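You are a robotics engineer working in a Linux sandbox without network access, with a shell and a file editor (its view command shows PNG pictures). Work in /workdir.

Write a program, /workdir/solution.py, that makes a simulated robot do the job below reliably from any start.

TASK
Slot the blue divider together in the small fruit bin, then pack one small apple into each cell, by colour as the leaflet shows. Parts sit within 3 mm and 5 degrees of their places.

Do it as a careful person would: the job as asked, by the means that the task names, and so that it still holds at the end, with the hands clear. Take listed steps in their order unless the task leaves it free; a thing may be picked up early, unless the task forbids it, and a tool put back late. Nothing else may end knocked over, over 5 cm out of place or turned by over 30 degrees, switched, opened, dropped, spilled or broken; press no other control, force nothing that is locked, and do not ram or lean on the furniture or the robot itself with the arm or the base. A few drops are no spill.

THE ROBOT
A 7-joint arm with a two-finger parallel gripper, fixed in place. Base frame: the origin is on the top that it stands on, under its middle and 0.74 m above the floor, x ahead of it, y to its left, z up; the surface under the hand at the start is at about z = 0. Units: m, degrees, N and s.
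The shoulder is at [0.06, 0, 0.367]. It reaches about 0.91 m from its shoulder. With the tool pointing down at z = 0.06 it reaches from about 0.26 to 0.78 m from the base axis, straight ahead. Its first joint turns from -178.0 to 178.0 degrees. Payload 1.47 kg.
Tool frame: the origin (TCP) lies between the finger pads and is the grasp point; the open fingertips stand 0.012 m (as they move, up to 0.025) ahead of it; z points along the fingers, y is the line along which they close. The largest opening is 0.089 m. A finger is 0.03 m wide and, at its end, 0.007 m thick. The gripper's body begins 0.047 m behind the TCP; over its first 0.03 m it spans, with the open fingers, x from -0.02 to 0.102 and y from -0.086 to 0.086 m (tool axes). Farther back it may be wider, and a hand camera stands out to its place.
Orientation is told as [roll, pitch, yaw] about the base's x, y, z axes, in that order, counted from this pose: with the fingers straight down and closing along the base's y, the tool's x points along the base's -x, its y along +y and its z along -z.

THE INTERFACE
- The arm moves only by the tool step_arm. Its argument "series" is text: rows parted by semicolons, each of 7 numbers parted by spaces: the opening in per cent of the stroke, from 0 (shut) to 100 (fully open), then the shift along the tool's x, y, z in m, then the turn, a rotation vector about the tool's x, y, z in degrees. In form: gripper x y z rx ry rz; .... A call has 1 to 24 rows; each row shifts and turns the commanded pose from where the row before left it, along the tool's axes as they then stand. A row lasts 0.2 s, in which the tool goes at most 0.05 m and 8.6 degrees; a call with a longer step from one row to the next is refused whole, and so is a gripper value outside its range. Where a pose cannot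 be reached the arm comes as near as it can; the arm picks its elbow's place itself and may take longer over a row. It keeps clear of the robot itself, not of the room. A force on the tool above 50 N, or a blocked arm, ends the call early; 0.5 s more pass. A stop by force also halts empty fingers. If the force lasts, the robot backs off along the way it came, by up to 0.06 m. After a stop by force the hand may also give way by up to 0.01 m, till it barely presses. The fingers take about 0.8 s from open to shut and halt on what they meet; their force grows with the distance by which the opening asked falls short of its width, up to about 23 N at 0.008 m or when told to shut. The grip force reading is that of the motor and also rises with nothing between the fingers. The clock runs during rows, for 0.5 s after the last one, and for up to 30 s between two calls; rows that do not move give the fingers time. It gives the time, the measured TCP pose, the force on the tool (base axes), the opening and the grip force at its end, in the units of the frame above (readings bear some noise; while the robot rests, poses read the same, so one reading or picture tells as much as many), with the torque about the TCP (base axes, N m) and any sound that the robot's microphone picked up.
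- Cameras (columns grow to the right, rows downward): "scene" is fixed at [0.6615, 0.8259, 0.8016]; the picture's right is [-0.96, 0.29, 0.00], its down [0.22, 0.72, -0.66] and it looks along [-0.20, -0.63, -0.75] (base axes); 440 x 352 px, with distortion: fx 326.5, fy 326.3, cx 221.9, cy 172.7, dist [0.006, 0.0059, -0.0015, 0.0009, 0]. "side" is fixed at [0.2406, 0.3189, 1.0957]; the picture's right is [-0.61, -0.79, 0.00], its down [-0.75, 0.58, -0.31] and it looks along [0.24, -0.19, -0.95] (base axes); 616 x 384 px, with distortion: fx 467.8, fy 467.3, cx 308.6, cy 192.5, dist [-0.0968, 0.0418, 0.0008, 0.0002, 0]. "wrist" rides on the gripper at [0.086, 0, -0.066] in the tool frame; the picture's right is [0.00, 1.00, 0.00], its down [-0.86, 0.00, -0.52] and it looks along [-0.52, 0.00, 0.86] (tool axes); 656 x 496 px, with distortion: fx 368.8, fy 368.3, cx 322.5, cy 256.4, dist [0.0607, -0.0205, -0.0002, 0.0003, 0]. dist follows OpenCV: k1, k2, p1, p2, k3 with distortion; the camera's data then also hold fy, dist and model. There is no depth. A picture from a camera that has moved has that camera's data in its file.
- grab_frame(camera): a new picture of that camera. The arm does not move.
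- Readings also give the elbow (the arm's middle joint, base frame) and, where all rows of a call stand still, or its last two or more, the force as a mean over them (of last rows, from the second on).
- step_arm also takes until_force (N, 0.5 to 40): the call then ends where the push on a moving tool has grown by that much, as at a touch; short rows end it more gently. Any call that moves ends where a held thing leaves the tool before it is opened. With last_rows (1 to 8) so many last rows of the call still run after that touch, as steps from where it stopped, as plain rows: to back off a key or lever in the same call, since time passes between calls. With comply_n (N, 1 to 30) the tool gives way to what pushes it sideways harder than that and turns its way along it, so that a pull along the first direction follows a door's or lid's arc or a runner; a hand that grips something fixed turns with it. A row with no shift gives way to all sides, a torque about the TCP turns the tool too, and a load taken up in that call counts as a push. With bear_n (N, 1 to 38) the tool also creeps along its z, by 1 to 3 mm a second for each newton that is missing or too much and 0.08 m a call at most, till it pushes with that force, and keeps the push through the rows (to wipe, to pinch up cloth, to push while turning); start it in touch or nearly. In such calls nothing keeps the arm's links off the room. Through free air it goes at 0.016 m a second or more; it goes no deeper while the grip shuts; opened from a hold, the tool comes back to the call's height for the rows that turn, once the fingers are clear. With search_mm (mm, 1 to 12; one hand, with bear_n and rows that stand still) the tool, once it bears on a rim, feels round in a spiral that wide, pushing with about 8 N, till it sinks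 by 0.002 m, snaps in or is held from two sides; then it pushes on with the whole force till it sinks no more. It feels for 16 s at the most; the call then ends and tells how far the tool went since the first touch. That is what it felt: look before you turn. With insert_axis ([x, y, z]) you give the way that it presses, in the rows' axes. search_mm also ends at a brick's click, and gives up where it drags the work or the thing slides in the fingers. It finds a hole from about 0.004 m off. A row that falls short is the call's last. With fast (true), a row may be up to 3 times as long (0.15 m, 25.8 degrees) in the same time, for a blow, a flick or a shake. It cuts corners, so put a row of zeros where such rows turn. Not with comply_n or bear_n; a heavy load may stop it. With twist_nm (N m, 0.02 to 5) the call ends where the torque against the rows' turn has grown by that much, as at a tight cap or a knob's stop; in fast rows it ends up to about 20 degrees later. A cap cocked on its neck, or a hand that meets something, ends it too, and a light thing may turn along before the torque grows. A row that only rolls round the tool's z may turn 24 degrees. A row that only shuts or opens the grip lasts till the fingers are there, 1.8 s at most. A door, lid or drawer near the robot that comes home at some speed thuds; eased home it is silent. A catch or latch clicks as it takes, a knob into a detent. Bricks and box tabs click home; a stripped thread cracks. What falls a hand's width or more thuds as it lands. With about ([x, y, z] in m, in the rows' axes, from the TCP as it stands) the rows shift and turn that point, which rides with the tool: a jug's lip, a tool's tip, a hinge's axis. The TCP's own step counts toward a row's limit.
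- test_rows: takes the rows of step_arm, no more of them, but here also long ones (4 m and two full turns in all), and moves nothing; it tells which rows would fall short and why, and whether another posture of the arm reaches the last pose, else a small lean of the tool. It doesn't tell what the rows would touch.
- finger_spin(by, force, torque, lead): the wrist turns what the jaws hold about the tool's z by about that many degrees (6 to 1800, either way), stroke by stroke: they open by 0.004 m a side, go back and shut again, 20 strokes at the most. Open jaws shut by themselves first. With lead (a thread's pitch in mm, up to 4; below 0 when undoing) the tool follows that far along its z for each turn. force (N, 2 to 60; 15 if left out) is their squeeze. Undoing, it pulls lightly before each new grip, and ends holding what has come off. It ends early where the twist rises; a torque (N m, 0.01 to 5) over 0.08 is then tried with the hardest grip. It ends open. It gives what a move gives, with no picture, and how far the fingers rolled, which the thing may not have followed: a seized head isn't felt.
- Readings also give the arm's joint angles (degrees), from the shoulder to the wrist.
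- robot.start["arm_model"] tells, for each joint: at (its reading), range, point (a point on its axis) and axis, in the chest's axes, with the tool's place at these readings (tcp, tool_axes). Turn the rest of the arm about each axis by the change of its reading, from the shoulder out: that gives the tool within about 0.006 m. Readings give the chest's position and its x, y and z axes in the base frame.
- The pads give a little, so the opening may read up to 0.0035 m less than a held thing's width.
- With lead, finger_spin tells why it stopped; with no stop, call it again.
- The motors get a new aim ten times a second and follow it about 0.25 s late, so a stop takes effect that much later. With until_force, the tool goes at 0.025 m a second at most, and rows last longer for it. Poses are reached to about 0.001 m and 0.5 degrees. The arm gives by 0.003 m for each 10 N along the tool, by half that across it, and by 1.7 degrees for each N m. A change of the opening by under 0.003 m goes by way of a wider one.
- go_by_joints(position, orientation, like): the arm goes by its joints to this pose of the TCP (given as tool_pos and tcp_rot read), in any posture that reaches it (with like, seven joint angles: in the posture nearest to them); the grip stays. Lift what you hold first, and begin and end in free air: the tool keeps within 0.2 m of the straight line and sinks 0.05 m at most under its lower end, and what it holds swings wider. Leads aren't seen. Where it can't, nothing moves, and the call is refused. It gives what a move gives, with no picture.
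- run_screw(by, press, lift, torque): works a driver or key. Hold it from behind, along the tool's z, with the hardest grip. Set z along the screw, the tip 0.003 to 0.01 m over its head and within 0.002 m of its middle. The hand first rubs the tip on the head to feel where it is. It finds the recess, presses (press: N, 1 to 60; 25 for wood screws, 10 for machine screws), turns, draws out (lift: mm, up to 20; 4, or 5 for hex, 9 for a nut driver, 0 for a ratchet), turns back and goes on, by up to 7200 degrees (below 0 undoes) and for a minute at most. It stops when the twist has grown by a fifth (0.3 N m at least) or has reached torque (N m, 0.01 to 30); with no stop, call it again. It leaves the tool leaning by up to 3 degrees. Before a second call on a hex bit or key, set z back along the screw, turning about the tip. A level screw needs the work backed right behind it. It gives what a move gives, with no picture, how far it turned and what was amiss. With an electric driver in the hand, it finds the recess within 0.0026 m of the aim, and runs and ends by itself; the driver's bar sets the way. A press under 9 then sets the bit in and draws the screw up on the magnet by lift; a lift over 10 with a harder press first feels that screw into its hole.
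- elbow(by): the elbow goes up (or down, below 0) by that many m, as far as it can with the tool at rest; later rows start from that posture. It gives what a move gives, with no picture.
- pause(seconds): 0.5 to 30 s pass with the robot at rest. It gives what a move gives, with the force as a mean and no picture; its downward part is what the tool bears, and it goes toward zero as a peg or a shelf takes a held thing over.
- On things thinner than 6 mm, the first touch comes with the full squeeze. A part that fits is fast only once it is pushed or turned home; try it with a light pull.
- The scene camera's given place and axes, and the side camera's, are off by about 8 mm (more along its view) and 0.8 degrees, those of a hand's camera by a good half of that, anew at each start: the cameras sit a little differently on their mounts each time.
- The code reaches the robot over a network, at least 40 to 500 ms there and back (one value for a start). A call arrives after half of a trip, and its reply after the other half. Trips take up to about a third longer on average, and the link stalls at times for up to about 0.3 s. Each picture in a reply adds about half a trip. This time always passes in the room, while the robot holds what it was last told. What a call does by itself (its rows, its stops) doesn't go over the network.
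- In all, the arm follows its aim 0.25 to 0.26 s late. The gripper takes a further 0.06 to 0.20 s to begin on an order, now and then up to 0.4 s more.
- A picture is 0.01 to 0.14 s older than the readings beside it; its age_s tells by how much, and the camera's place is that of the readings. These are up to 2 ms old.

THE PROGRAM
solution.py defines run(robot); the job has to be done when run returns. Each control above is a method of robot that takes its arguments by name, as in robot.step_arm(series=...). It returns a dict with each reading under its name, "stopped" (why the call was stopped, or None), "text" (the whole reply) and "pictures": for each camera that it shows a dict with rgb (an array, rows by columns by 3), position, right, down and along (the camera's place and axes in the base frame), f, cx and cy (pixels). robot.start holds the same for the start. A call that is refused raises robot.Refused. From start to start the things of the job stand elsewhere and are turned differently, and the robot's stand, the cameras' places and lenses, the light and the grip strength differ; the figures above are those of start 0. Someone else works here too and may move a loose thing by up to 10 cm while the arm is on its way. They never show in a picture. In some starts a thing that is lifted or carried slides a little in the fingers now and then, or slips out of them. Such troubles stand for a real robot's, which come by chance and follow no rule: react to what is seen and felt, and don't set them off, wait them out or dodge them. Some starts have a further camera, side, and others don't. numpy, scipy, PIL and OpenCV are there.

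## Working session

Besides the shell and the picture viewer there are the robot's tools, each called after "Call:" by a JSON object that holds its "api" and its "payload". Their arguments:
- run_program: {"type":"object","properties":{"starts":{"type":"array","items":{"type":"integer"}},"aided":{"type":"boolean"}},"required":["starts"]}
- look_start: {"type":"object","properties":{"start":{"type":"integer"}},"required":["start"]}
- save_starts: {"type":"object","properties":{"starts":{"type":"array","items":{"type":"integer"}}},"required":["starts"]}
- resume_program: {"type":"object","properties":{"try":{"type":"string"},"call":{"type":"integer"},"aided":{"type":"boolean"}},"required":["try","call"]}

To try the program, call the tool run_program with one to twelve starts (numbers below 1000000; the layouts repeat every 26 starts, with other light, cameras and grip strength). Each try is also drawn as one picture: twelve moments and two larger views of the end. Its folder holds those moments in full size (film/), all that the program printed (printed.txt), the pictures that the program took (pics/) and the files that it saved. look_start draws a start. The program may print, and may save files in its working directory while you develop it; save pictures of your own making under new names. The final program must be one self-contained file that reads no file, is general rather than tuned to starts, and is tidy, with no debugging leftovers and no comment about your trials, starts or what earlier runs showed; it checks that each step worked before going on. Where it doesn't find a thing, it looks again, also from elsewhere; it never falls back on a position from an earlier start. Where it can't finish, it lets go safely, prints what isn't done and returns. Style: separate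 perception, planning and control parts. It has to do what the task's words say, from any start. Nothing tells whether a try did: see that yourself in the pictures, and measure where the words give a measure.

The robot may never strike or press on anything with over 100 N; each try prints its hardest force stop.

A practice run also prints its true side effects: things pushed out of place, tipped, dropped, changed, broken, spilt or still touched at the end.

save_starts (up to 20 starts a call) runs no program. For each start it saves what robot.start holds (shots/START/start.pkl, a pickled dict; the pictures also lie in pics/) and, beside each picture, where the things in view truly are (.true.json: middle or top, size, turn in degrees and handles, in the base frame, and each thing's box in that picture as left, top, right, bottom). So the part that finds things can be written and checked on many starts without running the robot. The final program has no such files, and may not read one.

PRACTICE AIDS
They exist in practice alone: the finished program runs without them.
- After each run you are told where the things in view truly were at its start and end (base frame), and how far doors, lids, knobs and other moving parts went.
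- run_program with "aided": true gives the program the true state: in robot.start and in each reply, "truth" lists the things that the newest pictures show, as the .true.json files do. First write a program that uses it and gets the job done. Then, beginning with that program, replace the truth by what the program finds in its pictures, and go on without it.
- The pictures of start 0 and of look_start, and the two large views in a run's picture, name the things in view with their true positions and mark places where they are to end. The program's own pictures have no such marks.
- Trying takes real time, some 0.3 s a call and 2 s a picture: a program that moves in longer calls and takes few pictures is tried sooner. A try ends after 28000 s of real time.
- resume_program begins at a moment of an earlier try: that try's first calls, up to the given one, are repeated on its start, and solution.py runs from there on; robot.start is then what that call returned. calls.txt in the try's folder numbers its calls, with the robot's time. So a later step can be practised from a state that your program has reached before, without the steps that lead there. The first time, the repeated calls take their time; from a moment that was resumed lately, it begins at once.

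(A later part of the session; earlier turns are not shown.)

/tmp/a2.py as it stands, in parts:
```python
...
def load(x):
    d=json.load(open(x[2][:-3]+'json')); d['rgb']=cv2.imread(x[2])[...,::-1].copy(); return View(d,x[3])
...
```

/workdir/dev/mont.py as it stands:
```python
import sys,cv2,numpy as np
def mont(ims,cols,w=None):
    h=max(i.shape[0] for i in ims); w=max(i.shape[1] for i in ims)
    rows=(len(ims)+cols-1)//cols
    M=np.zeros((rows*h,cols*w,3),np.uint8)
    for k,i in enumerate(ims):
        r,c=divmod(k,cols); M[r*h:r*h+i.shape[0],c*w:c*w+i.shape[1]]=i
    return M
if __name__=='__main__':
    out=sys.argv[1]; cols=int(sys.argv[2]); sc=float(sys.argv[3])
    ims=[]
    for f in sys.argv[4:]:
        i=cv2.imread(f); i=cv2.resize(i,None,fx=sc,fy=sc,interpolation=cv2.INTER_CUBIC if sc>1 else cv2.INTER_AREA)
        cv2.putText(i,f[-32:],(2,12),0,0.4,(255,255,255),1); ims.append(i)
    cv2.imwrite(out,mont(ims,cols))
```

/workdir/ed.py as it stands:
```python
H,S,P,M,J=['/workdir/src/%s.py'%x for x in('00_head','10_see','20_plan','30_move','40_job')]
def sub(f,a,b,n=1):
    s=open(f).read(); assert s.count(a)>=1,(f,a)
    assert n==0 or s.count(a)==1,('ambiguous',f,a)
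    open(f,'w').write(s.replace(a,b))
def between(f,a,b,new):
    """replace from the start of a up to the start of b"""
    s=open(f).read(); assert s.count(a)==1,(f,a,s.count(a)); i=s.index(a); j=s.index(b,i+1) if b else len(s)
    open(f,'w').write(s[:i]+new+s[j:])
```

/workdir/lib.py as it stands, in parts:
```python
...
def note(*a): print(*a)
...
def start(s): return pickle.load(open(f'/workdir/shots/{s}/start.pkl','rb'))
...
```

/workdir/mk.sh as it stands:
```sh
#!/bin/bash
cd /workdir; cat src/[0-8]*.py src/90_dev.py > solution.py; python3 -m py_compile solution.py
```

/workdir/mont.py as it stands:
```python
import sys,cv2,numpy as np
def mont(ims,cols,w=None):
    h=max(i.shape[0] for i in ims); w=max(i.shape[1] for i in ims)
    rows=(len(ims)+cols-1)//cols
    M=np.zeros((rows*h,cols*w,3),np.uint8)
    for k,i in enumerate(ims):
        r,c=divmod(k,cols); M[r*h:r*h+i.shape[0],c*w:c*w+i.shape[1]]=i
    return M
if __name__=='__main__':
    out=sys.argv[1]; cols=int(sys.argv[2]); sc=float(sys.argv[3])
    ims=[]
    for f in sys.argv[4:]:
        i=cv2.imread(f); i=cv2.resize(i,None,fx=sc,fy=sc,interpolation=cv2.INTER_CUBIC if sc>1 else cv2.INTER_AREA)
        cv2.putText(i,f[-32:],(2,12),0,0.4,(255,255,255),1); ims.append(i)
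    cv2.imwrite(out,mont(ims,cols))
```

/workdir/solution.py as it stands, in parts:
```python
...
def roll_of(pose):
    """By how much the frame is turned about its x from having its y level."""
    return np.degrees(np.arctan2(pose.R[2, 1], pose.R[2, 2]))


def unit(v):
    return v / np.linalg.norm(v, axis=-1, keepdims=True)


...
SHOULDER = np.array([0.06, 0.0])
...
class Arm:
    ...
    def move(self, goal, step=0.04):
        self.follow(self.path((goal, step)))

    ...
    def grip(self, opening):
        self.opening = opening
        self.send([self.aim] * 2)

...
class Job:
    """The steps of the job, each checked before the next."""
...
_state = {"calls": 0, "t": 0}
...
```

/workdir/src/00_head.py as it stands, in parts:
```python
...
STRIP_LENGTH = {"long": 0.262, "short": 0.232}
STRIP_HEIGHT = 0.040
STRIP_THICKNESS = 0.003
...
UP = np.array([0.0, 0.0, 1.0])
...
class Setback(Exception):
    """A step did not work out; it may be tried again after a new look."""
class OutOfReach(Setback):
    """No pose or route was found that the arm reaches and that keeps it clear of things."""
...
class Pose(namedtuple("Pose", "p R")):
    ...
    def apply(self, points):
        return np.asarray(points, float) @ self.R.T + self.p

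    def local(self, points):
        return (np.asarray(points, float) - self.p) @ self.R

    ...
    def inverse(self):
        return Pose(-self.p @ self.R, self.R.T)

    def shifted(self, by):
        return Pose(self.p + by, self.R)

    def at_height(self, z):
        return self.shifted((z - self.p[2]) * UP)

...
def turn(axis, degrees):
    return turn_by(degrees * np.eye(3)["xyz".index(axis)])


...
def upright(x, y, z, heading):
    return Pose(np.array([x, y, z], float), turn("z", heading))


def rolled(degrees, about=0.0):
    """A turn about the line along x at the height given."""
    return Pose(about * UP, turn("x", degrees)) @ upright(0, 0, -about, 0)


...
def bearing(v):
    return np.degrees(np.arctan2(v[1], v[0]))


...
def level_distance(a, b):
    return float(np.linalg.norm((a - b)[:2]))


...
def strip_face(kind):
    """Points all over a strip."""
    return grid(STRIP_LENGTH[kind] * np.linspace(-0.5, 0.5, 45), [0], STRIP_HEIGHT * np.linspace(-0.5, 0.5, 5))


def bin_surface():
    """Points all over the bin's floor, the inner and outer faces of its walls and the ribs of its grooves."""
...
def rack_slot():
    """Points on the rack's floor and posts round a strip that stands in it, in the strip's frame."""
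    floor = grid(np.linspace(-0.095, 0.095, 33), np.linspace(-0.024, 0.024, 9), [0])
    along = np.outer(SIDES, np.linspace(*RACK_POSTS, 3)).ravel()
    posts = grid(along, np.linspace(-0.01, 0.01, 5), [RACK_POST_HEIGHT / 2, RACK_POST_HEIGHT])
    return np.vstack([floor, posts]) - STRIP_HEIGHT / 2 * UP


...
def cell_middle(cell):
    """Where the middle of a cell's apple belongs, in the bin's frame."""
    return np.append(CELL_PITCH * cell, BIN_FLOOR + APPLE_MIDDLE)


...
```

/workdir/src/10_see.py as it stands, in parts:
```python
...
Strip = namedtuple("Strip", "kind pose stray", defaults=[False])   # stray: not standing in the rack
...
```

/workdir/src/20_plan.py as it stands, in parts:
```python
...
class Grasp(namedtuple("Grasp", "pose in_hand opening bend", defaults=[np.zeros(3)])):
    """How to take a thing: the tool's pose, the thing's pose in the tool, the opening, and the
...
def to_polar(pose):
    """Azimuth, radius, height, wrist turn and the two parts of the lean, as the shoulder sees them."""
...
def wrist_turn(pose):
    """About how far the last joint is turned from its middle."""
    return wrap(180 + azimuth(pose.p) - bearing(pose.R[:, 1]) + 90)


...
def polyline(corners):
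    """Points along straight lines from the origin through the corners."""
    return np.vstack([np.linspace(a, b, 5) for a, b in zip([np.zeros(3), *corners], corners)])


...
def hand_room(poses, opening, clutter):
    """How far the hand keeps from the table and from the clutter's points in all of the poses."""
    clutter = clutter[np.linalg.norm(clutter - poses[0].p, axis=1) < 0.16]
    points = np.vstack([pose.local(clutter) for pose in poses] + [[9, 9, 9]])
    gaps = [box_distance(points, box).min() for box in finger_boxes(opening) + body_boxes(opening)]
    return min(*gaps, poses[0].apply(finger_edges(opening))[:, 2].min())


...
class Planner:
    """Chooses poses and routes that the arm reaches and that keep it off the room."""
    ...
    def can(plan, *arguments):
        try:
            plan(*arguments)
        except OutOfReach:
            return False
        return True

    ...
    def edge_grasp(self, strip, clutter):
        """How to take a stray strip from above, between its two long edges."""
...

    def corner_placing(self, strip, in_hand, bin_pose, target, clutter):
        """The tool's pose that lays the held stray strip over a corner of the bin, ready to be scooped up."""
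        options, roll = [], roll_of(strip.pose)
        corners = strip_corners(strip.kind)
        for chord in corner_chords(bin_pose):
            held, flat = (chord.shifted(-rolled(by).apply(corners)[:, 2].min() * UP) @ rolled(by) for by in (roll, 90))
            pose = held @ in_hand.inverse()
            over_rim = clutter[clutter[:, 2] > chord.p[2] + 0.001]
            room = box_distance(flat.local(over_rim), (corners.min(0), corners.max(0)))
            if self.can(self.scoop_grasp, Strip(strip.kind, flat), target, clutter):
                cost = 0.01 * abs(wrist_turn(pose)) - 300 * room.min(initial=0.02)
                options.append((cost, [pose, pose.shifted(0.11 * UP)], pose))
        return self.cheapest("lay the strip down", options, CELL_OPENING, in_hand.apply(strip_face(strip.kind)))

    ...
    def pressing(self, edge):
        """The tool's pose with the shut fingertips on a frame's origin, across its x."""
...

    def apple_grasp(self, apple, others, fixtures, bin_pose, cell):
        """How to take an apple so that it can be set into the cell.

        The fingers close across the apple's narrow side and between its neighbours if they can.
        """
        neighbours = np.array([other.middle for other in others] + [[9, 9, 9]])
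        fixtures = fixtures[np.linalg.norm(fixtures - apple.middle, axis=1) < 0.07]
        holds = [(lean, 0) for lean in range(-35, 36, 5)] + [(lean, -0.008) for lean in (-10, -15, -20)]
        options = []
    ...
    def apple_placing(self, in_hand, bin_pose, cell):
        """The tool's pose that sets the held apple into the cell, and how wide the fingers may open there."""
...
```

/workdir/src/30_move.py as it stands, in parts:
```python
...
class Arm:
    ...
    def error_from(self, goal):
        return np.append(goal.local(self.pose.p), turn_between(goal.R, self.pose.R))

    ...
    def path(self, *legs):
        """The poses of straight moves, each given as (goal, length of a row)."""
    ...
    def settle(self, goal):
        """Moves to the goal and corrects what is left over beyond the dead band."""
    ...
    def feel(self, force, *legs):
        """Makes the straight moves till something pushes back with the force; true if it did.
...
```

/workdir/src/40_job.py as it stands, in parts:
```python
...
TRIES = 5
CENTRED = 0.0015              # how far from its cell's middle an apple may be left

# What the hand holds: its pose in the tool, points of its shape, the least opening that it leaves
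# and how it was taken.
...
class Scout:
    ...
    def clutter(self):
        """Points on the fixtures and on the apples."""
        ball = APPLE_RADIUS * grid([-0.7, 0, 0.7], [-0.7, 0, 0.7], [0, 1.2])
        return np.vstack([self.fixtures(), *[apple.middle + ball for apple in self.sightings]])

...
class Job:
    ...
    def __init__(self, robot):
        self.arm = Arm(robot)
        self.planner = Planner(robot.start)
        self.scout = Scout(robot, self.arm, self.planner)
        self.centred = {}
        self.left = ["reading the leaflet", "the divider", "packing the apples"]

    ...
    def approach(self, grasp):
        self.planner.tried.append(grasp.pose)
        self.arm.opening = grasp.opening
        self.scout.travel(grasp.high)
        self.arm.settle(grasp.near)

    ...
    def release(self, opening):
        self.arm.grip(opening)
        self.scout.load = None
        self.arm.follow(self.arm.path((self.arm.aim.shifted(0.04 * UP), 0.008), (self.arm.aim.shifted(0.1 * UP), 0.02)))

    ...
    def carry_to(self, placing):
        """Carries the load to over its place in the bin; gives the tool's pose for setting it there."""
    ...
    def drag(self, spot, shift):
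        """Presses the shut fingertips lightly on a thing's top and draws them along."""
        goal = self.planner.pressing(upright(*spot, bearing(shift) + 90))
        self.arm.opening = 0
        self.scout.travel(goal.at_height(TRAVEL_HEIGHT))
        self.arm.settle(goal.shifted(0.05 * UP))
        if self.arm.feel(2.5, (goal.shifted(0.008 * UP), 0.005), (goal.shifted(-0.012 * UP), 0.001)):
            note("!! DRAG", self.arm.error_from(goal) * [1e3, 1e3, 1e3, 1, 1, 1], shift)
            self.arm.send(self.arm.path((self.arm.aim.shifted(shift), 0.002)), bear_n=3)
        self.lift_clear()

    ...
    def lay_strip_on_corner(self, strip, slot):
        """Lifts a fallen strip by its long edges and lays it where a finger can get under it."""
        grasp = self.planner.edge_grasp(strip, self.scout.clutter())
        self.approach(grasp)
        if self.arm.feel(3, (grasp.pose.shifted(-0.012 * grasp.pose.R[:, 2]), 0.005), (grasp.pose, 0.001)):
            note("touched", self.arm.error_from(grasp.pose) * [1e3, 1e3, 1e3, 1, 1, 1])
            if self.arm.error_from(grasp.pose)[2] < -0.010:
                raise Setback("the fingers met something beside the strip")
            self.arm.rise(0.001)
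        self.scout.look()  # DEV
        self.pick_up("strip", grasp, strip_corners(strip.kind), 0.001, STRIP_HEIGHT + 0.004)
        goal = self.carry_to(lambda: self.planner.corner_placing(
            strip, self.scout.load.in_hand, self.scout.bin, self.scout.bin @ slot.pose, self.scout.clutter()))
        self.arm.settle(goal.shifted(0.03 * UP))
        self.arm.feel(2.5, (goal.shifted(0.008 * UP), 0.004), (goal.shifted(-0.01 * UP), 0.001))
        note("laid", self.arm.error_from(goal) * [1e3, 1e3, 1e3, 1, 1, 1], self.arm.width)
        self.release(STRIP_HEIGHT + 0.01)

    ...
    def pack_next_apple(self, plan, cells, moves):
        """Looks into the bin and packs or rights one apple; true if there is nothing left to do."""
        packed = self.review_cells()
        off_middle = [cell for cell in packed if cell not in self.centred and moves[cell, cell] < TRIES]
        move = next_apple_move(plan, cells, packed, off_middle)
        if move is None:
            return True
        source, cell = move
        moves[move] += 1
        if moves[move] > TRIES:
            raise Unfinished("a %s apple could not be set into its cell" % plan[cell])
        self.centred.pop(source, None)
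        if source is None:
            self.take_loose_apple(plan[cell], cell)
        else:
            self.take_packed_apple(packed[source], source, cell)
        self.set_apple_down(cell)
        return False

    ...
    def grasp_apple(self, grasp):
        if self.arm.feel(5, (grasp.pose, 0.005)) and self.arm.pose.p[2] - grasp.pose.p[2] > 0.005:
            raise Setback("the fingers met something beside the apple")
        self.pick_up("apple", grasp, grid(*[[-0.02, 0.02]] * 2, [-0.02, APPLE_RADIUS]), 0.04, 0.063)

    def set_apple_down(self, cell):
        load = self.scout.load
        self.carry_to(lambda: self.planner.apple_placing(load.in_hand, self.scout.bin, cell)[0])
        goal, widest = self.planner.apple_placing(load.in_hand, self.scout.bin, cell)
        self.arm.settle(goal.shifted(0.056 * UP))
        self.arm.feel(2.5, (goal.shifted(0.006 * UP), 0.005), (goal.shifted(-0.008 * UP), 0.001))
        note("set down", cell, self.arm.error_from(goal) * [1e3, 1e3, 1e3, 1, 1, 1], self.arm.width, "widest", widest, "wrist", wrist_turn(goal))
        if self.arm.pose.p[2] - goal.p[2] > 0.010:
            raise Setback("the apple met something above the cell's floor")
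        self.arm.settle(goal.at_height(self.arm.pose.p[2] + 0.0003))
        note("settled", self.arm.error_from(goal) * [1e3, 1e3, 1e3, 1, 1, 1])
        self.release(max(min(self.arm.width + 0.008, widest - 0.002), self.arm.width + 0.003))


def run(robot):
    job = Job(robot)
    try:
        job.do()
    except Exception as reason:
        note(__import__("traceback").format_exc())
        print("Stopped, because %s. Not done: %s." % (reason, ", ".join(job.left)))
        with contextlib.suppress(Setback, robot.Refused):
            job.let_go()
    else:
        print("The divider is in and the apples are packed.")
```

```bash
cd /workdir && python3 - <<'EOF'
from ed import *
# --- freeing a jammed strip
sub(P,'''    def corner_placing(self, strip, in_hand''','''    def freeing_shift(self, strip, clutter):
        """A short way to drag a stray strip, past no obstacle, to where it can be taken by its edges."""
        def obstacles(shift):
            along, over, across = strip.pose.shifted(shift).local(clutter).T
            return np.sum((over > STRIP_THICKNESS) & (np.abs(along) < STRIP_LENGTH[strip.kind] / 2)
                          & (np.abs(across) < STRIP_HEIGHT / 2))

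        for length, way in itertools.product((0.02, 0.04), range(0, 360, 90)):
            shift = length * turn("z", strip.pose.heading + way)[:, 0]
            if max(map(obstacles, polyline([shift]))) > obstacles(0):
                continue
            with contextlib.suppress(OutOfReach):
                hand = self.dragging(strip.pose.p, shift)
                if hand_room([hand, hand.shifted(shift)], 0.0, clutter) > 0:
                    self.edge_grasp(strip._replace(pose=strip.pose.shifted(0.8 * shift)), clutter)
                    return shift
        raise OutOfReach("no way to get at the strip was found")

    def corner_placing(self, strip, in_hand''')
sub(P,'''    def apple_grasp(self, apple, others''','''    def dragging(self, spot, shift):
        """The tool's pose with the shut fingertips on the spot, their narrow sides facing along the shift."""
        return self.pressing(upright(*spot, bearing(shift) + 90))

    def apple_grasp(self, apple, others''')
sub(J,'''        goal = self.planner.pressing(upright(*spot, bearing(shift) + 90))
''','''        goal = self.planner.dragging(spot, shift)
''')
sub(J,'''        """Lifts a fallen strip by its long edges and lays it where a finger can get under it."""
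        grasp = self.planner.edge_grasp(strip, self.scout.clutter())
''','''        """Lifts a fallen strip by its long edges and lays it where a finger can get under it.

        One that leaves the fingers no room is only dragged into the open.
        """
        try:
            grasp = self.planner.edge_grasp(strip, self.scout.clutter())
        except OutOfReach:
            self.drag(strip.pose.p + STRIP_THICKNESS * UP, self.planner.freeing_shift(strip, self.scout.clutter()))
            return
''')
# --- nudging an apple
sub(J,'''CENTRED = 0.0015              # how far from its cell's middle an apple may be left
''','''CENTRED = 0.0015              # how far from its cell's middle an apple may be left
NUDGE = 0.004                 # up to this far it is only shifted, not taken anew
''')
sub(J,'''        self.centred = {}
        self.left''','''        self.centred = {}         # by cell: where its apple lay when it was found to be in the middle
        self.last_holds = {}      # by cell: the tool's pose and the opening when its apple was let go
        self.left''')
sub(J,'''        self.centred.pop(source, None)
        if source is None:
''','''        self.centred.pop(source, None)
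        hold, middle = self.last_holds.pop(source, None), self.scout.bin.apply(cell_middle(cell))
        if hold and max(level_distance(place, middle) for place in (hold.pose.p, packed[source].middle)) < NUDGE:
            self.nudge_apple(packed[source], hold, middle)
            return False
        if source is None:
''')
between(J,'''    def set_apple_down(self, cell):''','''

def run(robot):''','''    def nudge_apple(self, apple, hold, middle):
        """Grips the apple just as it was let go and shifts it, which undoes whatever made it miss the middle."""
        grasp = hold._replace(in_hand=hold.pose.inverse() @ upright(*apple.middle, 0))
        note("nudge")
        self.approach(grasp)
        self.grasp_apple(grasp)
        self.lower_apple(upright(*middle, 0) @ self.scout.load.in_hand.inverse(), hold.opening)

    def set_apple_down(self, cell):
        in_hand = self.scout.load.in_hand
        self.carry_to(lambda: self.planner.apple_placing(in_hand, self.scout.bin, cell)[0])
        goal, widest = self.planner.apple_placing(in_hand, self.scout.bin, cell)
        play = np.clip(widest - 0.002 - self.arm.width, 0.003, 0.008)
        opening = self.arm.width + play
        note("set down", cell, self.arm.width, "widest", widest, "wrist", wrist_turn(goal))
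        let_go_at = self.lower_apple(goal, opening)
        if play > 0.006:
            self.last_holds[cell] = Grasp(let_go_at.at_height(goal.p[2]), in_hand, opening)

    def lower_apple(self, goal, opening):
        """Feels the held apple down to the floor and lets it go; gives the tool's pose at that moment."""
        self.arm.settle(goal.shifted(0.056 * UP))
        self.arm.feel(2.5, (goal.shifted(0.006 * UP), 0.005), (goal.shifted(-0.008 * UP), 0.001))
        if self.arm.pose.p[2] - goal.p[2] > 0.010:
            raise Setback("the apple met something above the cell's floor")
        self.arm.settle(goal.at_height(self.arm.pose.p[2] + 0.0003))
        note("settled", self.arm.error_from(goal) * [1e3, 1e3, 1e3, 1, 1, 1])
        let_go_at = self.arm.pose
        self.release(opening)
        return let_go_at
''')
sub(J,'''        self.centred = {}         # by cell: where its apple lay when it was found to be in the middle
        self.last_holds = {}      # by cell: the tool's pose and the opening when its apple was let go
''','''        self.centred = {}         # by cell: where its apple lay when it was found to be in the middle
        self.last_holds = {}      # by cell: how its apple was held when it was let go
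''')
EOF
cat > /tmp/t8.py <<'EOF'
import sys,time; sys.path.insert(0,'/workdir')
from lib import *
st=start(13); pl=Planner(st); pl.leaflet=upright(0.333,-0.56,0,179)@upright(0,-0.1025,0,0)
B=upright(0.389,-0.234,0,179)
r=upright(0.673,-0.143,0.03,-173)
slots=[r @ upright(x, 0, 0, 90) for x in (-0.081, -0.027, 0.027, 0.081)]
cl=np.vstack([B.apply(bin_surface())]+[s.apply(rack_slot()) for s in slots]+[slots[i].apply(strip_face('short')) for i in (1,3)])
for roll in (110,115,120):
    s=Strip('long',upright(0.728,-0.136,0.019,-83)@rolled(roll),True); print(s.pose.apply([[0,0,.02],[0,0,-.02]]))
    t=time.time(); print(pl.can(pl.edge_grasp,s,cl))
    try:
        sh=pl.freeing_shift(s,cl); print(sh,time.time()-t,to_polar(pl.dragging(s.pose.p,sh)))
        s2=s._replace(pose=s.pose.shifted(sh)); g=pl.edge_grasp(s2,cl); print(to_polar(g.pose),s2.pose.local(g.pose.p),g.opening,hand_room([g.pose.shifted(.008*UP)],g.opening,cl))
    except OutOfReach as e: print(e)
EOF
python3 /tmp/t8.py
```

```text
[[ 0.7093 -0.1383  0.0122]
 [ 0.7467 -0.1337  0.0258]]
False
[ 0.0024 -0.0199  0.    ] 3.088367462158203 [-11.5077   0.6817   0.0437  71.4923   0.       0.    ]
[-22.0043   0.7303   0.0355  56.5185  29.6528 -10.9453] [0.1177 0.0182 0.0016] 0.049109255151912945 0.0008878070036363213
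[[ 0.71   -0.1382  0.0105]
 [ 0.746  -0.1338  0.0275]]
False
[ 0.0024 -0.0199  0.    ] 3.012399196624756 [-11.5077   0.6817   0.0437  71.4923   0.       0.    ]
[-22.0581   0.7291   0.0348  55.5319  32.2312 -14.9541] [0.1177 0.0182 0.0016] 0.04910925515191296 0.0017370276421546371
[[ 0.7108 -0.1381  0.009 ]
 [ 0.7452 -0.1339  0.029 ]]
False
[ 0.0024 -0.0199  0.    ] 3.011237382888794 [-11.5077   0.6817   0.0437  71.4923   0.       0.    ]
[-22.0043   0.7303   0.0355  56.5185  29.6528 -10.9453] [ 0.1177  0.0182 -0.0016] 0.04910925515191301 0.0008878070036363178
```

```bash
cd /workdir && python3 - <<'EOF'
from ed import *
sub(P,"itertools.product((0.02, 0.04), range(0, 360, 90))","itertools.product((0.04, 0.02), range(0, 360, 90))")
EOF
python3 /tmp/t8.py; ./mk.sh; (echo "CALL = 74"; cat dev/resume.py) >> solution.py
```

```text
[[ 0.7093 -0.1383  0.0122]
 [ 0.7467 -0.1337  0.0258]]
False
[ 0.0049 -0.0397  0.    ] 3.1926915645599365 [-11.5077   0.6817   0.0437  71.4923   0.       0.    ]
[-22.6945   0.7417   0.0314  60.3055   4.9537  -8.6868] [ 0.111   0.0124 -0.0022] 0.048913254653489245 0.011808063596322665
[[ 0.71   -0.1382  0.0105]
 [ 0.746  -0.1338  0.0275]]
False
[ 0.0049 -0.0397  0.    ] 3.229196310043335 [-11.5077   0.6817   0.0437  71.4923   0.       0.    ]
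[-22.6838   0.7419   0.0298  60.3162   4.9521  -8.6877] [ 0.111   0.0106 -0.0029] 0.04841349018687052 0.010201809180884404
[[ 0.7108 -0.1381  0.009 ]
 [ 0.7452 -0.1339  0.029 ]]
False
[ 0.0049 -0.0397  0.    ] 3.2389767169952393 [-11.5077   0.6817   0.0437  71.4923   0.       0.    ]
[-22.6739   0.7421   0.0284  60.3261   4.9506  -8.6886] [ 0.111   0.0089 -0.0033] 0.04761376526141357 0.008671254833317717
```

Call:
{"api": "resume_program", "payload": {"try": "040_start156403", "call": 74, "aided": true}}

```text
start 156403: the program ran to its end; ended at 230 s after 69 calls; force stops 0; side effects: none; picture: runs/042_start156403/film.png
truly, at the start (base frame, m): small fruit bin middle [0.389, -0.234, 0.028], turned 179.0 degrees; long divider strip middle [0.753, -0.133, 0.03], turned -83.0 degrees; short divider strip middle [0.699, -0.14, 0.03], turned -83.0 degrees; long divider strip middle [0.646, -0.146, 0.03], turned -83.0 degrees; short divider strip middle [0.592, -0.153, 0.03], turned -83.0 degrees; small apple middle [0.078, -0.172, 0.03], turned 10.0 degrees; small apple middle [-0.001, -0.188, 0.029], turned 77.0 degrees; small apple middle [-0.078, -0.202, 0.029], turned 144.0 degrees; small apple middle [0.093, -0.251, 0.029], turned -149.0 degrees; small apple middle [0.014, -0.265, 0.03], turned -82.0 degrees; small apple middle [-0.065, -0.279, 0.029], turned -15.0 degrees; small apple middle [0.183, -0.378, 0.026], turned -119.0 degrees; small apple middle [0.028, -0.345, 0.029], turned 119.0 degrees; small apple middle [-0.05, -0.359, 0.03], turned -174.0 degrees; apple tray middle [0.014, -0.266, 0.007], turned -170.0 degrees; packing leaflet middle [0.333, -0.56, 0.133], turned 179.0 degrees
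truly, at the end (base frame, m): small fruit bin middle [0.389, -0.234, 0.028], turned 179.0 degrees; long divider strip middle [0.388, -0.274, 0.025], turned -1.0 degrees; short divider strip middle [0.699, -0.14, 0.03], turned -83.0 degrees; long divider strip middle [0.39, -0.196, 0.025], turned -1.0 degrees; short divider strip middle [0.592, -0.153, 0.03], turned -83.0 degrees; small apple middle [0.078, -0.172, 0.03], turned 10.0 degrees; small apple middle [-0.001, -0.188, 0.029], turned 77.0 degrees; small apple middle [-0.078, -0.202, 0.029], turned 144.0 degrees; small apple middle [0.093, -0.251, 0.029], turned -149.0 degrees; small apple middle [0.014, -0.265, 0.03], turned -82.0 degrees; small apple middle [-0.065, -0.279, 0.029], turned -15.0 degrees; small apple middle [0.183, -0.378, 0.026], turned -119.0 degrees; small apple middle [0.028, -0.345, 0.029], turned 119.0 degrees; small apple middle [-0.05, -0.359, 0.03], turned -174.0 degrees; packing leaflet middle [0.333, -0.56, 0.133], turned 179.0 degrees; strip rack middle [0.673, -0.143, 0.012], turned -173.0 degrees
The divider is in and the apples are packed.
```

```bash
cd /workdir && grep -vE "thread|joints|known" runs/042_start156403/log.txt | cut -c1-220
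```

```text
[98 159s] bin [ 0.3888 -0.2348  0.0001] 178.6626654484754 [ 0.0072  0.0015  0.0008  0.2704 -0.5091  0.1093] leaflet [ 0.3331 -0.5607  0.    ] ryrygyryr ['red', 'yellow', 'green']
[100 162s] bin moved [-0.1211 -0.2925  0.    ] 0.03
[100 162s] resume with 1 done
[102 163s] bin moved [-0.1565  0.2051  0.    ] -0.02
[104 165s] bin moved [ 0.3277 -0.1786  0.    ] -0.02
[106 168s] strips [('long', array([ 0.7536, -0.1315,  0.0301]), 96.9, 0), ('short', array([ 0.5923, -0.1537,  0.0301]), -82.8, 0), ('short', array([ 0.7006, -0.14  ,  0.0301]), 97.2, -2)]
[108 170s] strips [('short', array([ 0.5923, -0.1534,  0.0301]), -82.8, 0), ('long', array([ 0.7534, -0.1311,  0.0301]), 96.9, 0), ('short', array([ 0.6992, -0.14  ,  0.0301]), 97.1, 2)]
[113 178s] gripped strip 0.003 [-0.819   0.     19.7379] polar [-10.7089   0.7056   0.0508  72.4073   0.       0.    ]
[114 178s]   truth in hand [-0.001   0.0005  0.0198] tilt 0
[116 182s]   truth in hand [-0.0003  0.0006  0.0202] tilt 0
[118 185s]   truth in hand [-0.0003 -0.0004  0.0199] tilt 0
[133 213s] inserted [ 0.3743  0.0687  0.0005 -0.0002  0.1     0.2532]
[134 213s]   truth in hand [-0.001   0.0004  0.0198] tilt 0
[139 220s] bin moved [0.2903 0.1134 0.    ] 0.04
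[142 228s] pressed 0.0 -0.7
[143 230s] !! SCORE strips 2 77.0 tilt 0 apples 0 [] tilts []
```

```bash
cd /workdir && sed -n 70,78p runs/042_start156403/calls.txt; ./mk.sh; (echo "CALL = 100"; cat dev/resume.py) >> solution.py; python3 mont.py /tmp/m.png 3 1 runs/042_start156403/film/0[0-2]*.png
```

```text
70 115.6 s step_arm
71 117.2 s step_arm
72 120.5 s step_arm
73 121.7 s step_arm
74 122.5 s step_arm
75 122.6 s grab_frame
76 124.6 s step_arm
77 127.2 s go_by_joints
78 129.4 s step_arm
```

View /tmp/m.png

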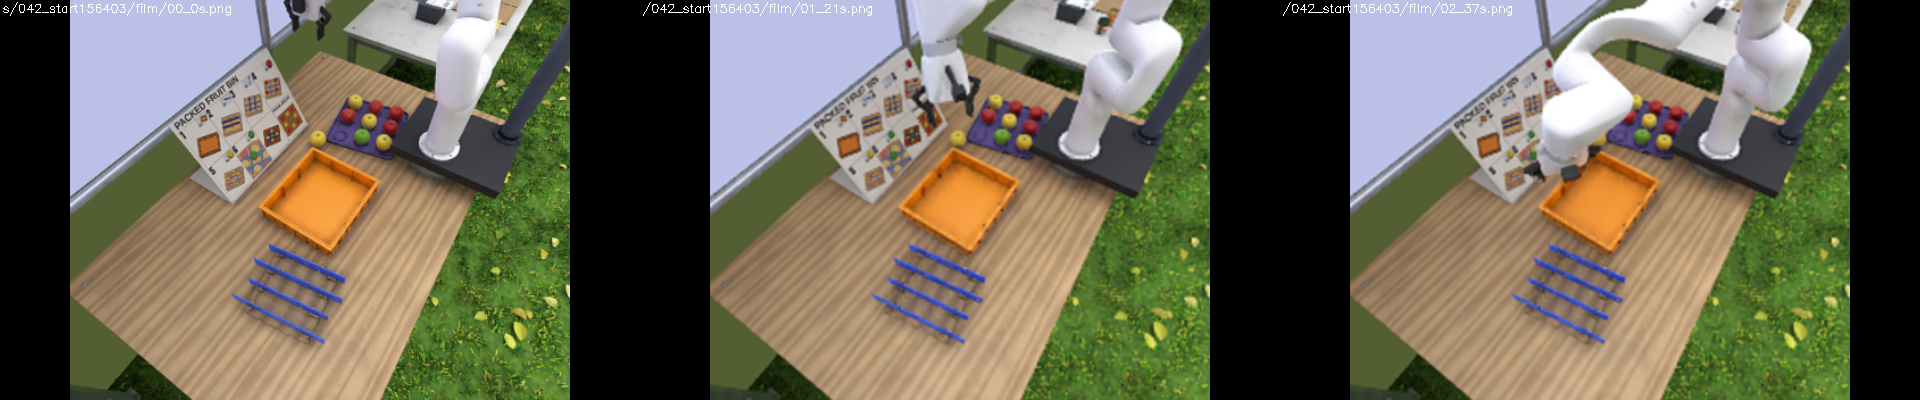

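```bash
cd /workdir && cat > dev/rackdrop.py <<'EOF'

# ---- dev harness: lay the long strips between the rack's posts on purpose, to practise the recovery ----
_pick = Job.pick_up
_seen = []


def _pick_up(self, thing, grasp, points, least, most):
    _pick(self, thing, grasp, points, least, most)
    n = len(self.scout.filled_slots)
    if thing == "strip" and most < 0.02 and n in DROPS and n not in _seen:
        _seen.append(n)
        strip = grasp.pose @ grasp.in_hand
        across = unit(strip.R[:, 1] * [1, 1, 0]); across *= -np.sign(across[:2] @ (strip.p[:2] - SHOULDER))
        if n == 0 and _rng.random() < 0.5: across = -across
        top = grasp.pose.shifted(0.019 * UP + 0.008 * across + grasp.bend * 0)
        self.arm.move(top.shifted(0.03 * UP), 0.01); self.arm.settle(top)
        self.arm.grip(0.02)
        self.arm.move(top.shifted(0.022 * UP + 0.018 * across), 0.004)
        self.arm.move(top.shifted(0.08 * UP + 0.018 * across), 0.01)
        self.arm.grip(0)
        note("!! DROP")
        raise Setback("the arm stopped: dropped on purpose")


def _fit_stray(outlines, kind, _f=fit_stray_strip):
    s = _f(outlines, kind)
    if s:
        t = min((t for t in _state["all"][:60] if kind in t["name"]), key=lambda t: np.linalg.norm(t["centre"] - s.pose.p))
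        note("  !! stray truth", t["centre"], t["yaw"], t["tilt"], "err", 1000 * s.pose.local(t["centre"]), "roll", round(roll_of(s.pose)))
    return s


fit_stray_strip = _fit_stray
Job.pick_up = _pick_up
Job.pack_apples = lambda *a: None
_rng = np.random.default_rng()
EOF
./mk.sh; (echo "DROPS = (0, 1)"; cat dev/rackdrop.py) >> solution.py; python3 -c "print([182000+26*k+l for k,l in enumerate((13,3,10,19,2,7))])"
```

```text
[182013, 182029, 182062, 182097, 182106, 182137]
```

Call:
{"api": "run_program", "payload": {"starts": [182013,182029,182062,182097,182106,182137], "aided": true}}

```text
start 182013: the program ran to its end; ended at 575 s after 295 calls; force stops 0; side effects: none; picture: runs/043_start182013/film.png
truly, at the start (base frame, m): small fruit bin middle [0.389, -0.234, 0.028], turned 179.0 degrees; long divider strip middle [0.753, -0.133, 0.03], turned -83.0 degrees; short divider strip middle [0.699, -0.14, 0.03], turned -83.0 degrees; long divider strip middle [0.646, -0.146, 0.03], turned -83.0 degrees; short divider strip middle [0.592, -0.153, 0.03], turned -83.0 degrees; small apple middle [0.078, -0.172, 0.03], turned 10.0 degrees; small apple middle [-0.001, -0.188, 0.029], turned 77.0 degrees; small apple middle [-0.078, -0.202, 0.029], turned 144.0 degrees; small apple middle [0.093, -0.251, 0.029], turned -149.0 degrees; small apple middle [0.014, -0.265, 0.03], turned -82.0 degrees; small apple middle [-0.065, -0.279, 0.029], turned -15.0 degrees; small apple middle [0.183, -0.378, 0.026], turned -119.0 degrees; small apple middle [0.028, -0.345, 0.029], turned 119.0 degrees; small apple middle [-0.05, -0.359, 0.03], turned -174.0 degrees; packing leaflet middle [0.333, -0.56, 0.133], turned 179.0 degrees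; apple tray middle [0.014, -0.266, 0.007], turned -170.0 degrees
truly, at the end (base frame, m): small fruit bin middle [0.389, -0.235, 0.028], turned 179.0 degrees; long divider strip middle [0.388, -0.274, 0.025], turned -1.0 degrees; short divider strip middle [0.346, -0.234, 0.025], turned -91.0 degrees; long divider strip middle [0.39, -0.196, 0.025], turned 179.0 degrees; short divider strip middle [0.433, -0.235, 0.025], turned -91.0 degrees; small apple middle [0.078, -0.172, 0.03], turned 10.0 degrees; small apple middle [-0.001, -0.188, 0.029], turned 77.0 degrees; small apple middle [-0.078, -0.202, 0.029], turned 144.0 degrees; small apple middle [0.093, -0.251, 0.029], turned -149.0 degrees; small apple middle [0.014, -0.265, 0.03], turned -82.0 degrees; small apple middle [-0.065, -0.279, 0.029], turned -15.0 degrees; small apple middle [0.183, -0.378, 0.026], turned -119.0 degrees; small apple middle [0.028, -0.345, 0.029], turned 119.0 degrees; small apple middle [-0.05, -0.359, 0.03], turned -174.0 degrees; packing leaflet middle [0.333, -0.56, 0.133], turned 179.0 degrees; apple tray middle [0.014, -0.266, 0.007], turned -170.0 degrees
Looking again, because the arm stopped: dropped on purpose.
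Looking again, because the arm stopped: dropped on purpose.
The divider is in and the apples are packed.

start 182029: the program ran to its end; ended at 743 s after 454 calls; force stops 0; side effects: none; picture: runs/043_start182029/film.png
truly, at the start (base frame, m): small fruit bin middle [0.383, -0.275, 0.028], turned 179.0 degrees; long divider strip middle [0.757, -0.124, 0.03], turned -68.0 degrees; short divider strip middle [0.707, -0.144, 0.03], turned -68.0 degrees; long divider strip middle [0.657, -0.164, 0.03], turned -68.0 degrees; short divider strip middle [0.607, -0.185, 0.03], turned -68.0 degrees; small apple middle [0.112, -0.209, 0.03], turned 6.0 degrees; small apple middle [0.032, -0.219, 0.029], turned 73.0 degrees; small apple middle [-0.047, -0.228, 0.029], turned 140.0 degrees; small apple middle [0.121, -0.288, 0.029], turned -153.0 degrees; small apple middle [0.042, -0.297, 0.03], turned -86.0 degrees; small apple middle [-0.039, -0.306, 0.029], turned -19.0 degrees; small apple middle [0.129, -0.368, 0.03], turned 48.0 degrees; small apple middle [0.05, -0.378, 0.029], turned 115.0 degrees; small apple middle [-0.029, -0.386, 0.03], turned -178.0 degrees; packing leaflet middle [0.331, -0.564, 0.133], turned -179.0 degrees; apple tray middle [0.041, -0.297, 0.007], turned -174.0 degrees
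truly, at the end (base frame, m): small fruit bin middle [0.383, -0.275, 0.028], turned 179.0 degrees; long divider strip middle [0.384, -0.236, 0.025], turned -1.0 degrees; short divider strip middle [0.773, -0.119, 0.03], turned -68.0 degrees; long divider strip middle [0.694, -0.152, 0.019], turned -68.0 degrees; short divider strip middle [0.669, -0.163, 0.03], turned -68.0 degrees; small apple middle [0.112, -0.209, 0.03], turned 6.0 degrees; small apple middle [0.032, -0.219, 0.029], turned 73.0 degrees; small apple middle [-0.047, -0.228, 0.029], turned 140.0 degrees; small apple middle [0.121, -0.288, 0.029], turned -153.0 degrees; small apple middle [0.042, -0.297, 0.03], turned -86.0 degrees; small apple middle [-0.039, -0.306, 0.029], turned -19.0 degrees; small apple middle [0.129, -0.368, 0.03], turned 48.0 degrees; small apple middle [0.05, -0.378, 0.029], turned 115.0 degrees; small apple middle [-0.029, -0.386, 0.03], turned -178.0 degrees
Looking again, because the arm stopped: dropped on purpose.
Looking again, because the fingers missed the strip.
Looking again, because the fingers met something beside the strip.
Looking again, because the fingers met something beside the strip.
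Looking again, because the fingers met something beside the strip.
Looking again, because the fingers met something beside the strip.
Looking again, because the fingers missed the strip.
Looking again, because the arm stopped: dropped on purpose.
Stopped, because a long strip was not found. Not done: the divider, packing the apples.

start 182062: the program ran to its end; ended at 1869 s after 897 calls; force stops 0; side effects: none; picture: runs/043_start182062/film.png
truly, at the start (base frame, m): small fruit bin middle [0.378, 0.049, 0.028], turned 131.0 degrees; long divider strip middle [0.651, 0.3, 0.03], turned -28.0 degrees; short divider strip middle [0.625, 0.253, 0.03], turned -28.0 degrees; long divider strip middle [0.6, 0.205, 0.03], turned -28.0 degrees; short divider strip middle [0.574, 0.158, 0.03], turned -28.0 degrees; small apple middle [0.225, -0.086, 0.03], turned 47.0 degrees; small apple middle [0.17, -0.145, 0.029], turned 114.0 degrees; small apple middle [0.116, -0.202, 0.029], turned -179.0 degrees; small apple middle [0.284, -0.14, 0.029], turned -112.0 degrees; small apple middle [0.228, -0.198, 0.03], turned -45.0 degrees; small apple middle [0.172, -0.257, 0.029], turned 22.0 degrees; small apple middle [0.459, -0.246, 0.026], turned -26.0 degrees; small apple middle [0.287, -0.255, 0.029], turned 156.0 degrees; small apple middle [0.232, -0.312, 0.03], turned -137.0 degrees; strip rack middle [0.613, 0.229, 0.012], turned -118.0 degrees; packing leaflet middle [0.707, -0.105, 0.133], turned -125.0 degrees
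truly, at the end (base frame, m): small fruit bin middle [0.35, 0.076, 0.028], turned 129.0 degrees; long divider strip middle [0.645, 0.298, 0.03], turned -28.0 degrees; short divider strip middle [0.624, 0.247, 0.03], turned -28.0 degrees; long divider strip middle [0.356, -0.05, 0.058], turned -7.0 degrees; short divider strip middle [0.571, 0.155, 0.03], turned -28.0 degrees; small apple middle [0.225, -0.086, 0.03], turned 47.0 degrees; small apple middle [0.17, -0.145, 0.029], turned 114.0 degrees; small apple middle [0.116, -0.202, 0.029], turned -179.0 degrees; small apple middle [0.284, -0.14, 0.029], turned -112.0 degrees; small apple middle [0.228, -0.198, 0.03], turned -45.0 degrees; small apple middle [0.172, -0.257, 0.029], turned 22.0 degrees; small apple middle [0.459, -0.246, 0.026], turned -26.0 degrees; small apple middle [0.287, -0.255, 0.029], turned 156.0 degrees; small apple middle [0.232, -0.312, 0.03], turned -137.0 degrees; strip rack middle [0.611, 0.225, 0.012], turned -118.0 degrees; packing leaflet middle [0.707, -0.105, 0.133], turned -125.0 degrees
Looking again, because the arm stopped: dropped on purpose.
Looking again, because the fingers met something beside the strip.
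Looking again, because the strip did not enter its grooves.
Looking again, because the strip did not enter its grooves.
Looking again, because the strip did not enter its grooves.
Looking again, because the strip did not enter its grooves.
Looking again, because the strip did not enter its grooves.
Looking again, because the strip did not enter its grooves.
Looking again, because the strip did not enter its grooves.
Stopped, because a long strip could not be set into its grooves. Not done: the divider, packing the apples.

start 182097: the program ran to its end; ended at 1026 s after 602 calls; force stops 0; side effects: none; picture: runs/043_start182097/film.png
truly, at the start (base frame, m): small fruit bin middle [0.415, -0.317, 0.028], turned 169.0 degrees; long divider strip middle [0.825, -0.245, 0.03], turned -106.0 degrees; short divider strip middle [0.773, -0.23, 0.03], turned -106.0 degrees; long divider strip middle [0.722, -0.216, 0.03], turned -106.0 degrees; short divider strip middle [0.67, -0.201, 0.03], turned -106.0 degrees; small apple middle [0.186, -0.284, 0.03], turned -1.0 degrees; small apple middle [0.105, -0.283, 0.029], turned 66.0 degrees; small apple middle [0.026, -0.282, 0.029], turned 133.0 degrees; small apple middle [0.185, -0.364, 0.029], turned -160.0 degrees; small apple middle [0.105, -0.362, 0.03], turned -93.0 degrees; small apple middle [0.024, -0.36, 0.029], turned -26.0 degrees; small apple middle [0.182, -0.444, 0.03], turned 41.0 degrees; small apple middle [0.103, -0.444, 0.029], turned 108.0 degrees; small apple middle [0.023, -0.441, 0.03], turned 175.0 degrees; apple tray middle [0.105, -0.363, 0.007], turned 179.0 degrees
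truly, at the end (base frame, m): small fruit bin middle [0.399, -0.312, 0.028], turned 170.0 degrees; long divider strip middle [0.862, -0.253, 0.034], turned -107.0 degrees; short divider strip middle [0.814, -0.24, 0.03], turned -107.0 degrees; long divider strip middle [0.513, -0.253, 0.058], turned -55.0 degrees; short divider strip middle [0.48, -0.276, 0.058], turned -55.0 degrees; small apple middle [0.186, -0.284, 0.03], turned -1.0 degrees; small apple middle [0.105, -0.283, 0.029], turned 66.0 degrees; small apple middle [0.026, -0.282, 0.029], turned 133.0 degrees; small apple middle [0.185, -0.364, 0.029], turned -160.0 degrees; small apple middle [0.105, -0.362, 0.03], turned -93.0 degrees; small apple middle [0.024, -0.36, 0.029], turned -26.0 degrees; small apple middle [0.182, -0.444, 0.03], turned 41.0 degrees; small apple middle [0.103, -0.444, 0.029], turned 108.0 degrees; small apple middle [0.023, -0.441, 0.03], turned 175.0 degrees; strip rack middle [0.791, -0.233, 0.012], turned 163.0 degrees
Looking again, because the arm stopped: dropped on purpose.
Looking again, because the strip did not enter its grooves.
Looking again, because the strip did not enter its grooves.
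Looking again, because the strip did not enter its grooves.
Looking again, because the strip did not enter its grooves.
Looking again, because no way to get at the strip was found.
Looking again, because no way to get at the strip was found.
Looking again, because no way to get at the strip was found.
Looking again, because no way to get at the strip was found.
Stopped, because a long strip could not be set into its grooves. Not done: the divider, packing the apples.

start 182106: the program ran to its end; ended at 474 s after 314 calls; force stops 0; side effects: none; picture: runs/043_start182106/film.png
truly, at the start (base frame, m): small fruit bin middle [0.325, -0.169, 0.028], turned 95.0 degrees; long divider strip middle [0.312, 0.222, 0.03], turned 31.0 degrees; short divider strip middle [0.339, 0.175, 0.03], turned 31.0 degrees; long divider strip middle [0.367, 0.129, 0.03], turned 31.0 degrees; short divider strip middle [0.394, 0.082, 0.03], turned 31.0 degrees; small apple middle [0.223, -0.392, 0.03], turned 84.0 degrees; small apple middle [0.216, -0.472, 0.029], turned 151.0 degrees; small apple middle [0.208, -0.55, 0.029], turned -142.0 degrees; small apple middle [0.303, -0.399, 0.029], turned -75.0 degrees; small apple middle [0.295, -0.479, 0.03], turned -8.0 degrees; small apple middle [0.286, -0.559, 0.029], turned 59.0 degrees; small apple middle [0.529, -0.433, 0.026], turned -27.0 degrees; small apple middle [0.375, -0.488, 0.029], turned -167.0 degrees; small apple middle [0.366, -0.567, 0.03], turned -100.0 degrees; packing leaflet middle [0.61, -0.123, 0.133], turned -90.0 degrees
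truly, at the end (base frame, m): small fruit bin middle [0.325, -0.169, 0.028], turned 95.0 degrees; long divider strip middle [0.287, -0.172, 0.025], turned -85.0 degrees; short divider strip middle [0.334, 0.185, 0.03], turned 31.0 degrees; long divider strip middle [0.395, -0.067, 0.058], turned -40.0 degrees; short divider strip middle [0.379, -0.084, 0.076], turned -40.0 degrees; small apple middle [0.223, -0.392, 0.03], turned 84.0 degrees; small apple middle [0.216, -0.472, 0.029], turned 151.0 degrees; small apple middle [0.208, -0.55, 0.029], turned -142.0 degrees; small apple middle [0.303, -0.399, 0.029], turned -75.0 degrees; small apple middle [0.295, -0.479, 0.03], turned -8.0 degrees; small apple middle [0.286, -0.559, 0.029], turned 59.0 degrees; small apple middle [0.529, -0.433, 0.026], turned -27.0 degrees; small apple middle [0.375, -0.488, 0.029], turned -167.0 degrees; small apple middle [0.366, -0.567, 0.03], turned -100.0 degrees; strip rack middle [0.349, 0.159, 0.012], turned -59.0 degrees
Looking again, because the arm stopped: dropped on purpose.
Stopped, because a long strip was not found. Not done: the divider, packing the apples.

start 182137: the program ran to its end; ended at 316 s after 228 calls; force stops 0; side effects: none; picture: runs/043_start182137/film.png
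truly, at the start (base frame, m): small fruit bin middle [0.362, 0.278, 0.028], turned -178.0 degrees; long divider strip middle [-0.027, 0.355, 0.03], turned 63.0 degrees; short divider strip middle [0.021, 0.33, 0.03], turned 63.0 degrees; long divider strip middle [0.069, 0.306, 0.03], turned 63.0 degrees; short divider strip middle [0.117, 0.281, 0.03], turned 63.0 degrees; small apple middle [0.581, 0.186, 0.03], turned -179.0 degrees; small apple middle [0.661, 0.188, 0.029], turned -112.0 degrees; small apple middle [0.74, 0.19, 0.029], turned -45.0 degrees; small apple middle [0.579, 0.267, 0.029], turned 22.0 degrees; small apple middle [0.659, 0.267, 0.03], turned 89.0 degrees; small apple middle [0.74, 0.268, 0.029], turned 156.0 degrees; small apple middle [0.579, 0.347, 0.03], turned -137.0 degrees; small apple middle [0.659, 0.349, 0.029], turned -70.0 degrees; small apple middle [0.738, 0.349, 0.03], turned -3.0 degrees; strip rack middle [0.045, 0.318, 0.012], turned -27.0 degrees; packing leaflet middle [0.365, 0.607, 0.133], turned -1.0 degrees
truly, at the end (base frame, m): small fruit bin middle [0.362, 0.278, 0.028], turned -178.0 degrees; long divider strip middle [0.363, 0.239, 0.025], turned 2.0 degrees; short divider strip middle [0.028, 0.326, 0.03], turned 61.0 degrees; long divider strip middle [0.086, 0.31, 0.026], turned 45.0 degrees; short divider strip middle [0.127, 0.271, 0.03], turned 61.0 degrees; small apple middle [0.581, 0.186, 0.03], turned -179.0 degrees; small apple middle [0.661, 0.188, 0.029], turned -112.0 degrees; small apple middle [0.74, 0.19, 0.029], turned -45.0 degrees; small apple middle [0.579, 0.267, 0.029], turned 22.0 degrees; small apple middle [0.659, 0.267, 0.03], turned 89.0 degrees; small apple middle [0.74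, 0.268, 0.029], turned 156.0 degrees; small apple middle [0.579, 0.347, 0.03], turned -137.0 degrees; small apple middle [0.659, 0.349, 0.029], turned -70.0 degrees; small apple middle [0.738, 0.349, 0.03], turned -3.0 degrees; strip rack middle [0.054, 0.311, 0.012], turned -29.0 degrees
Looking again, because the arm stopped: dropped on purpose.
Stopped, because a long strip was not found. Not done: the divider, packing the apples.
```

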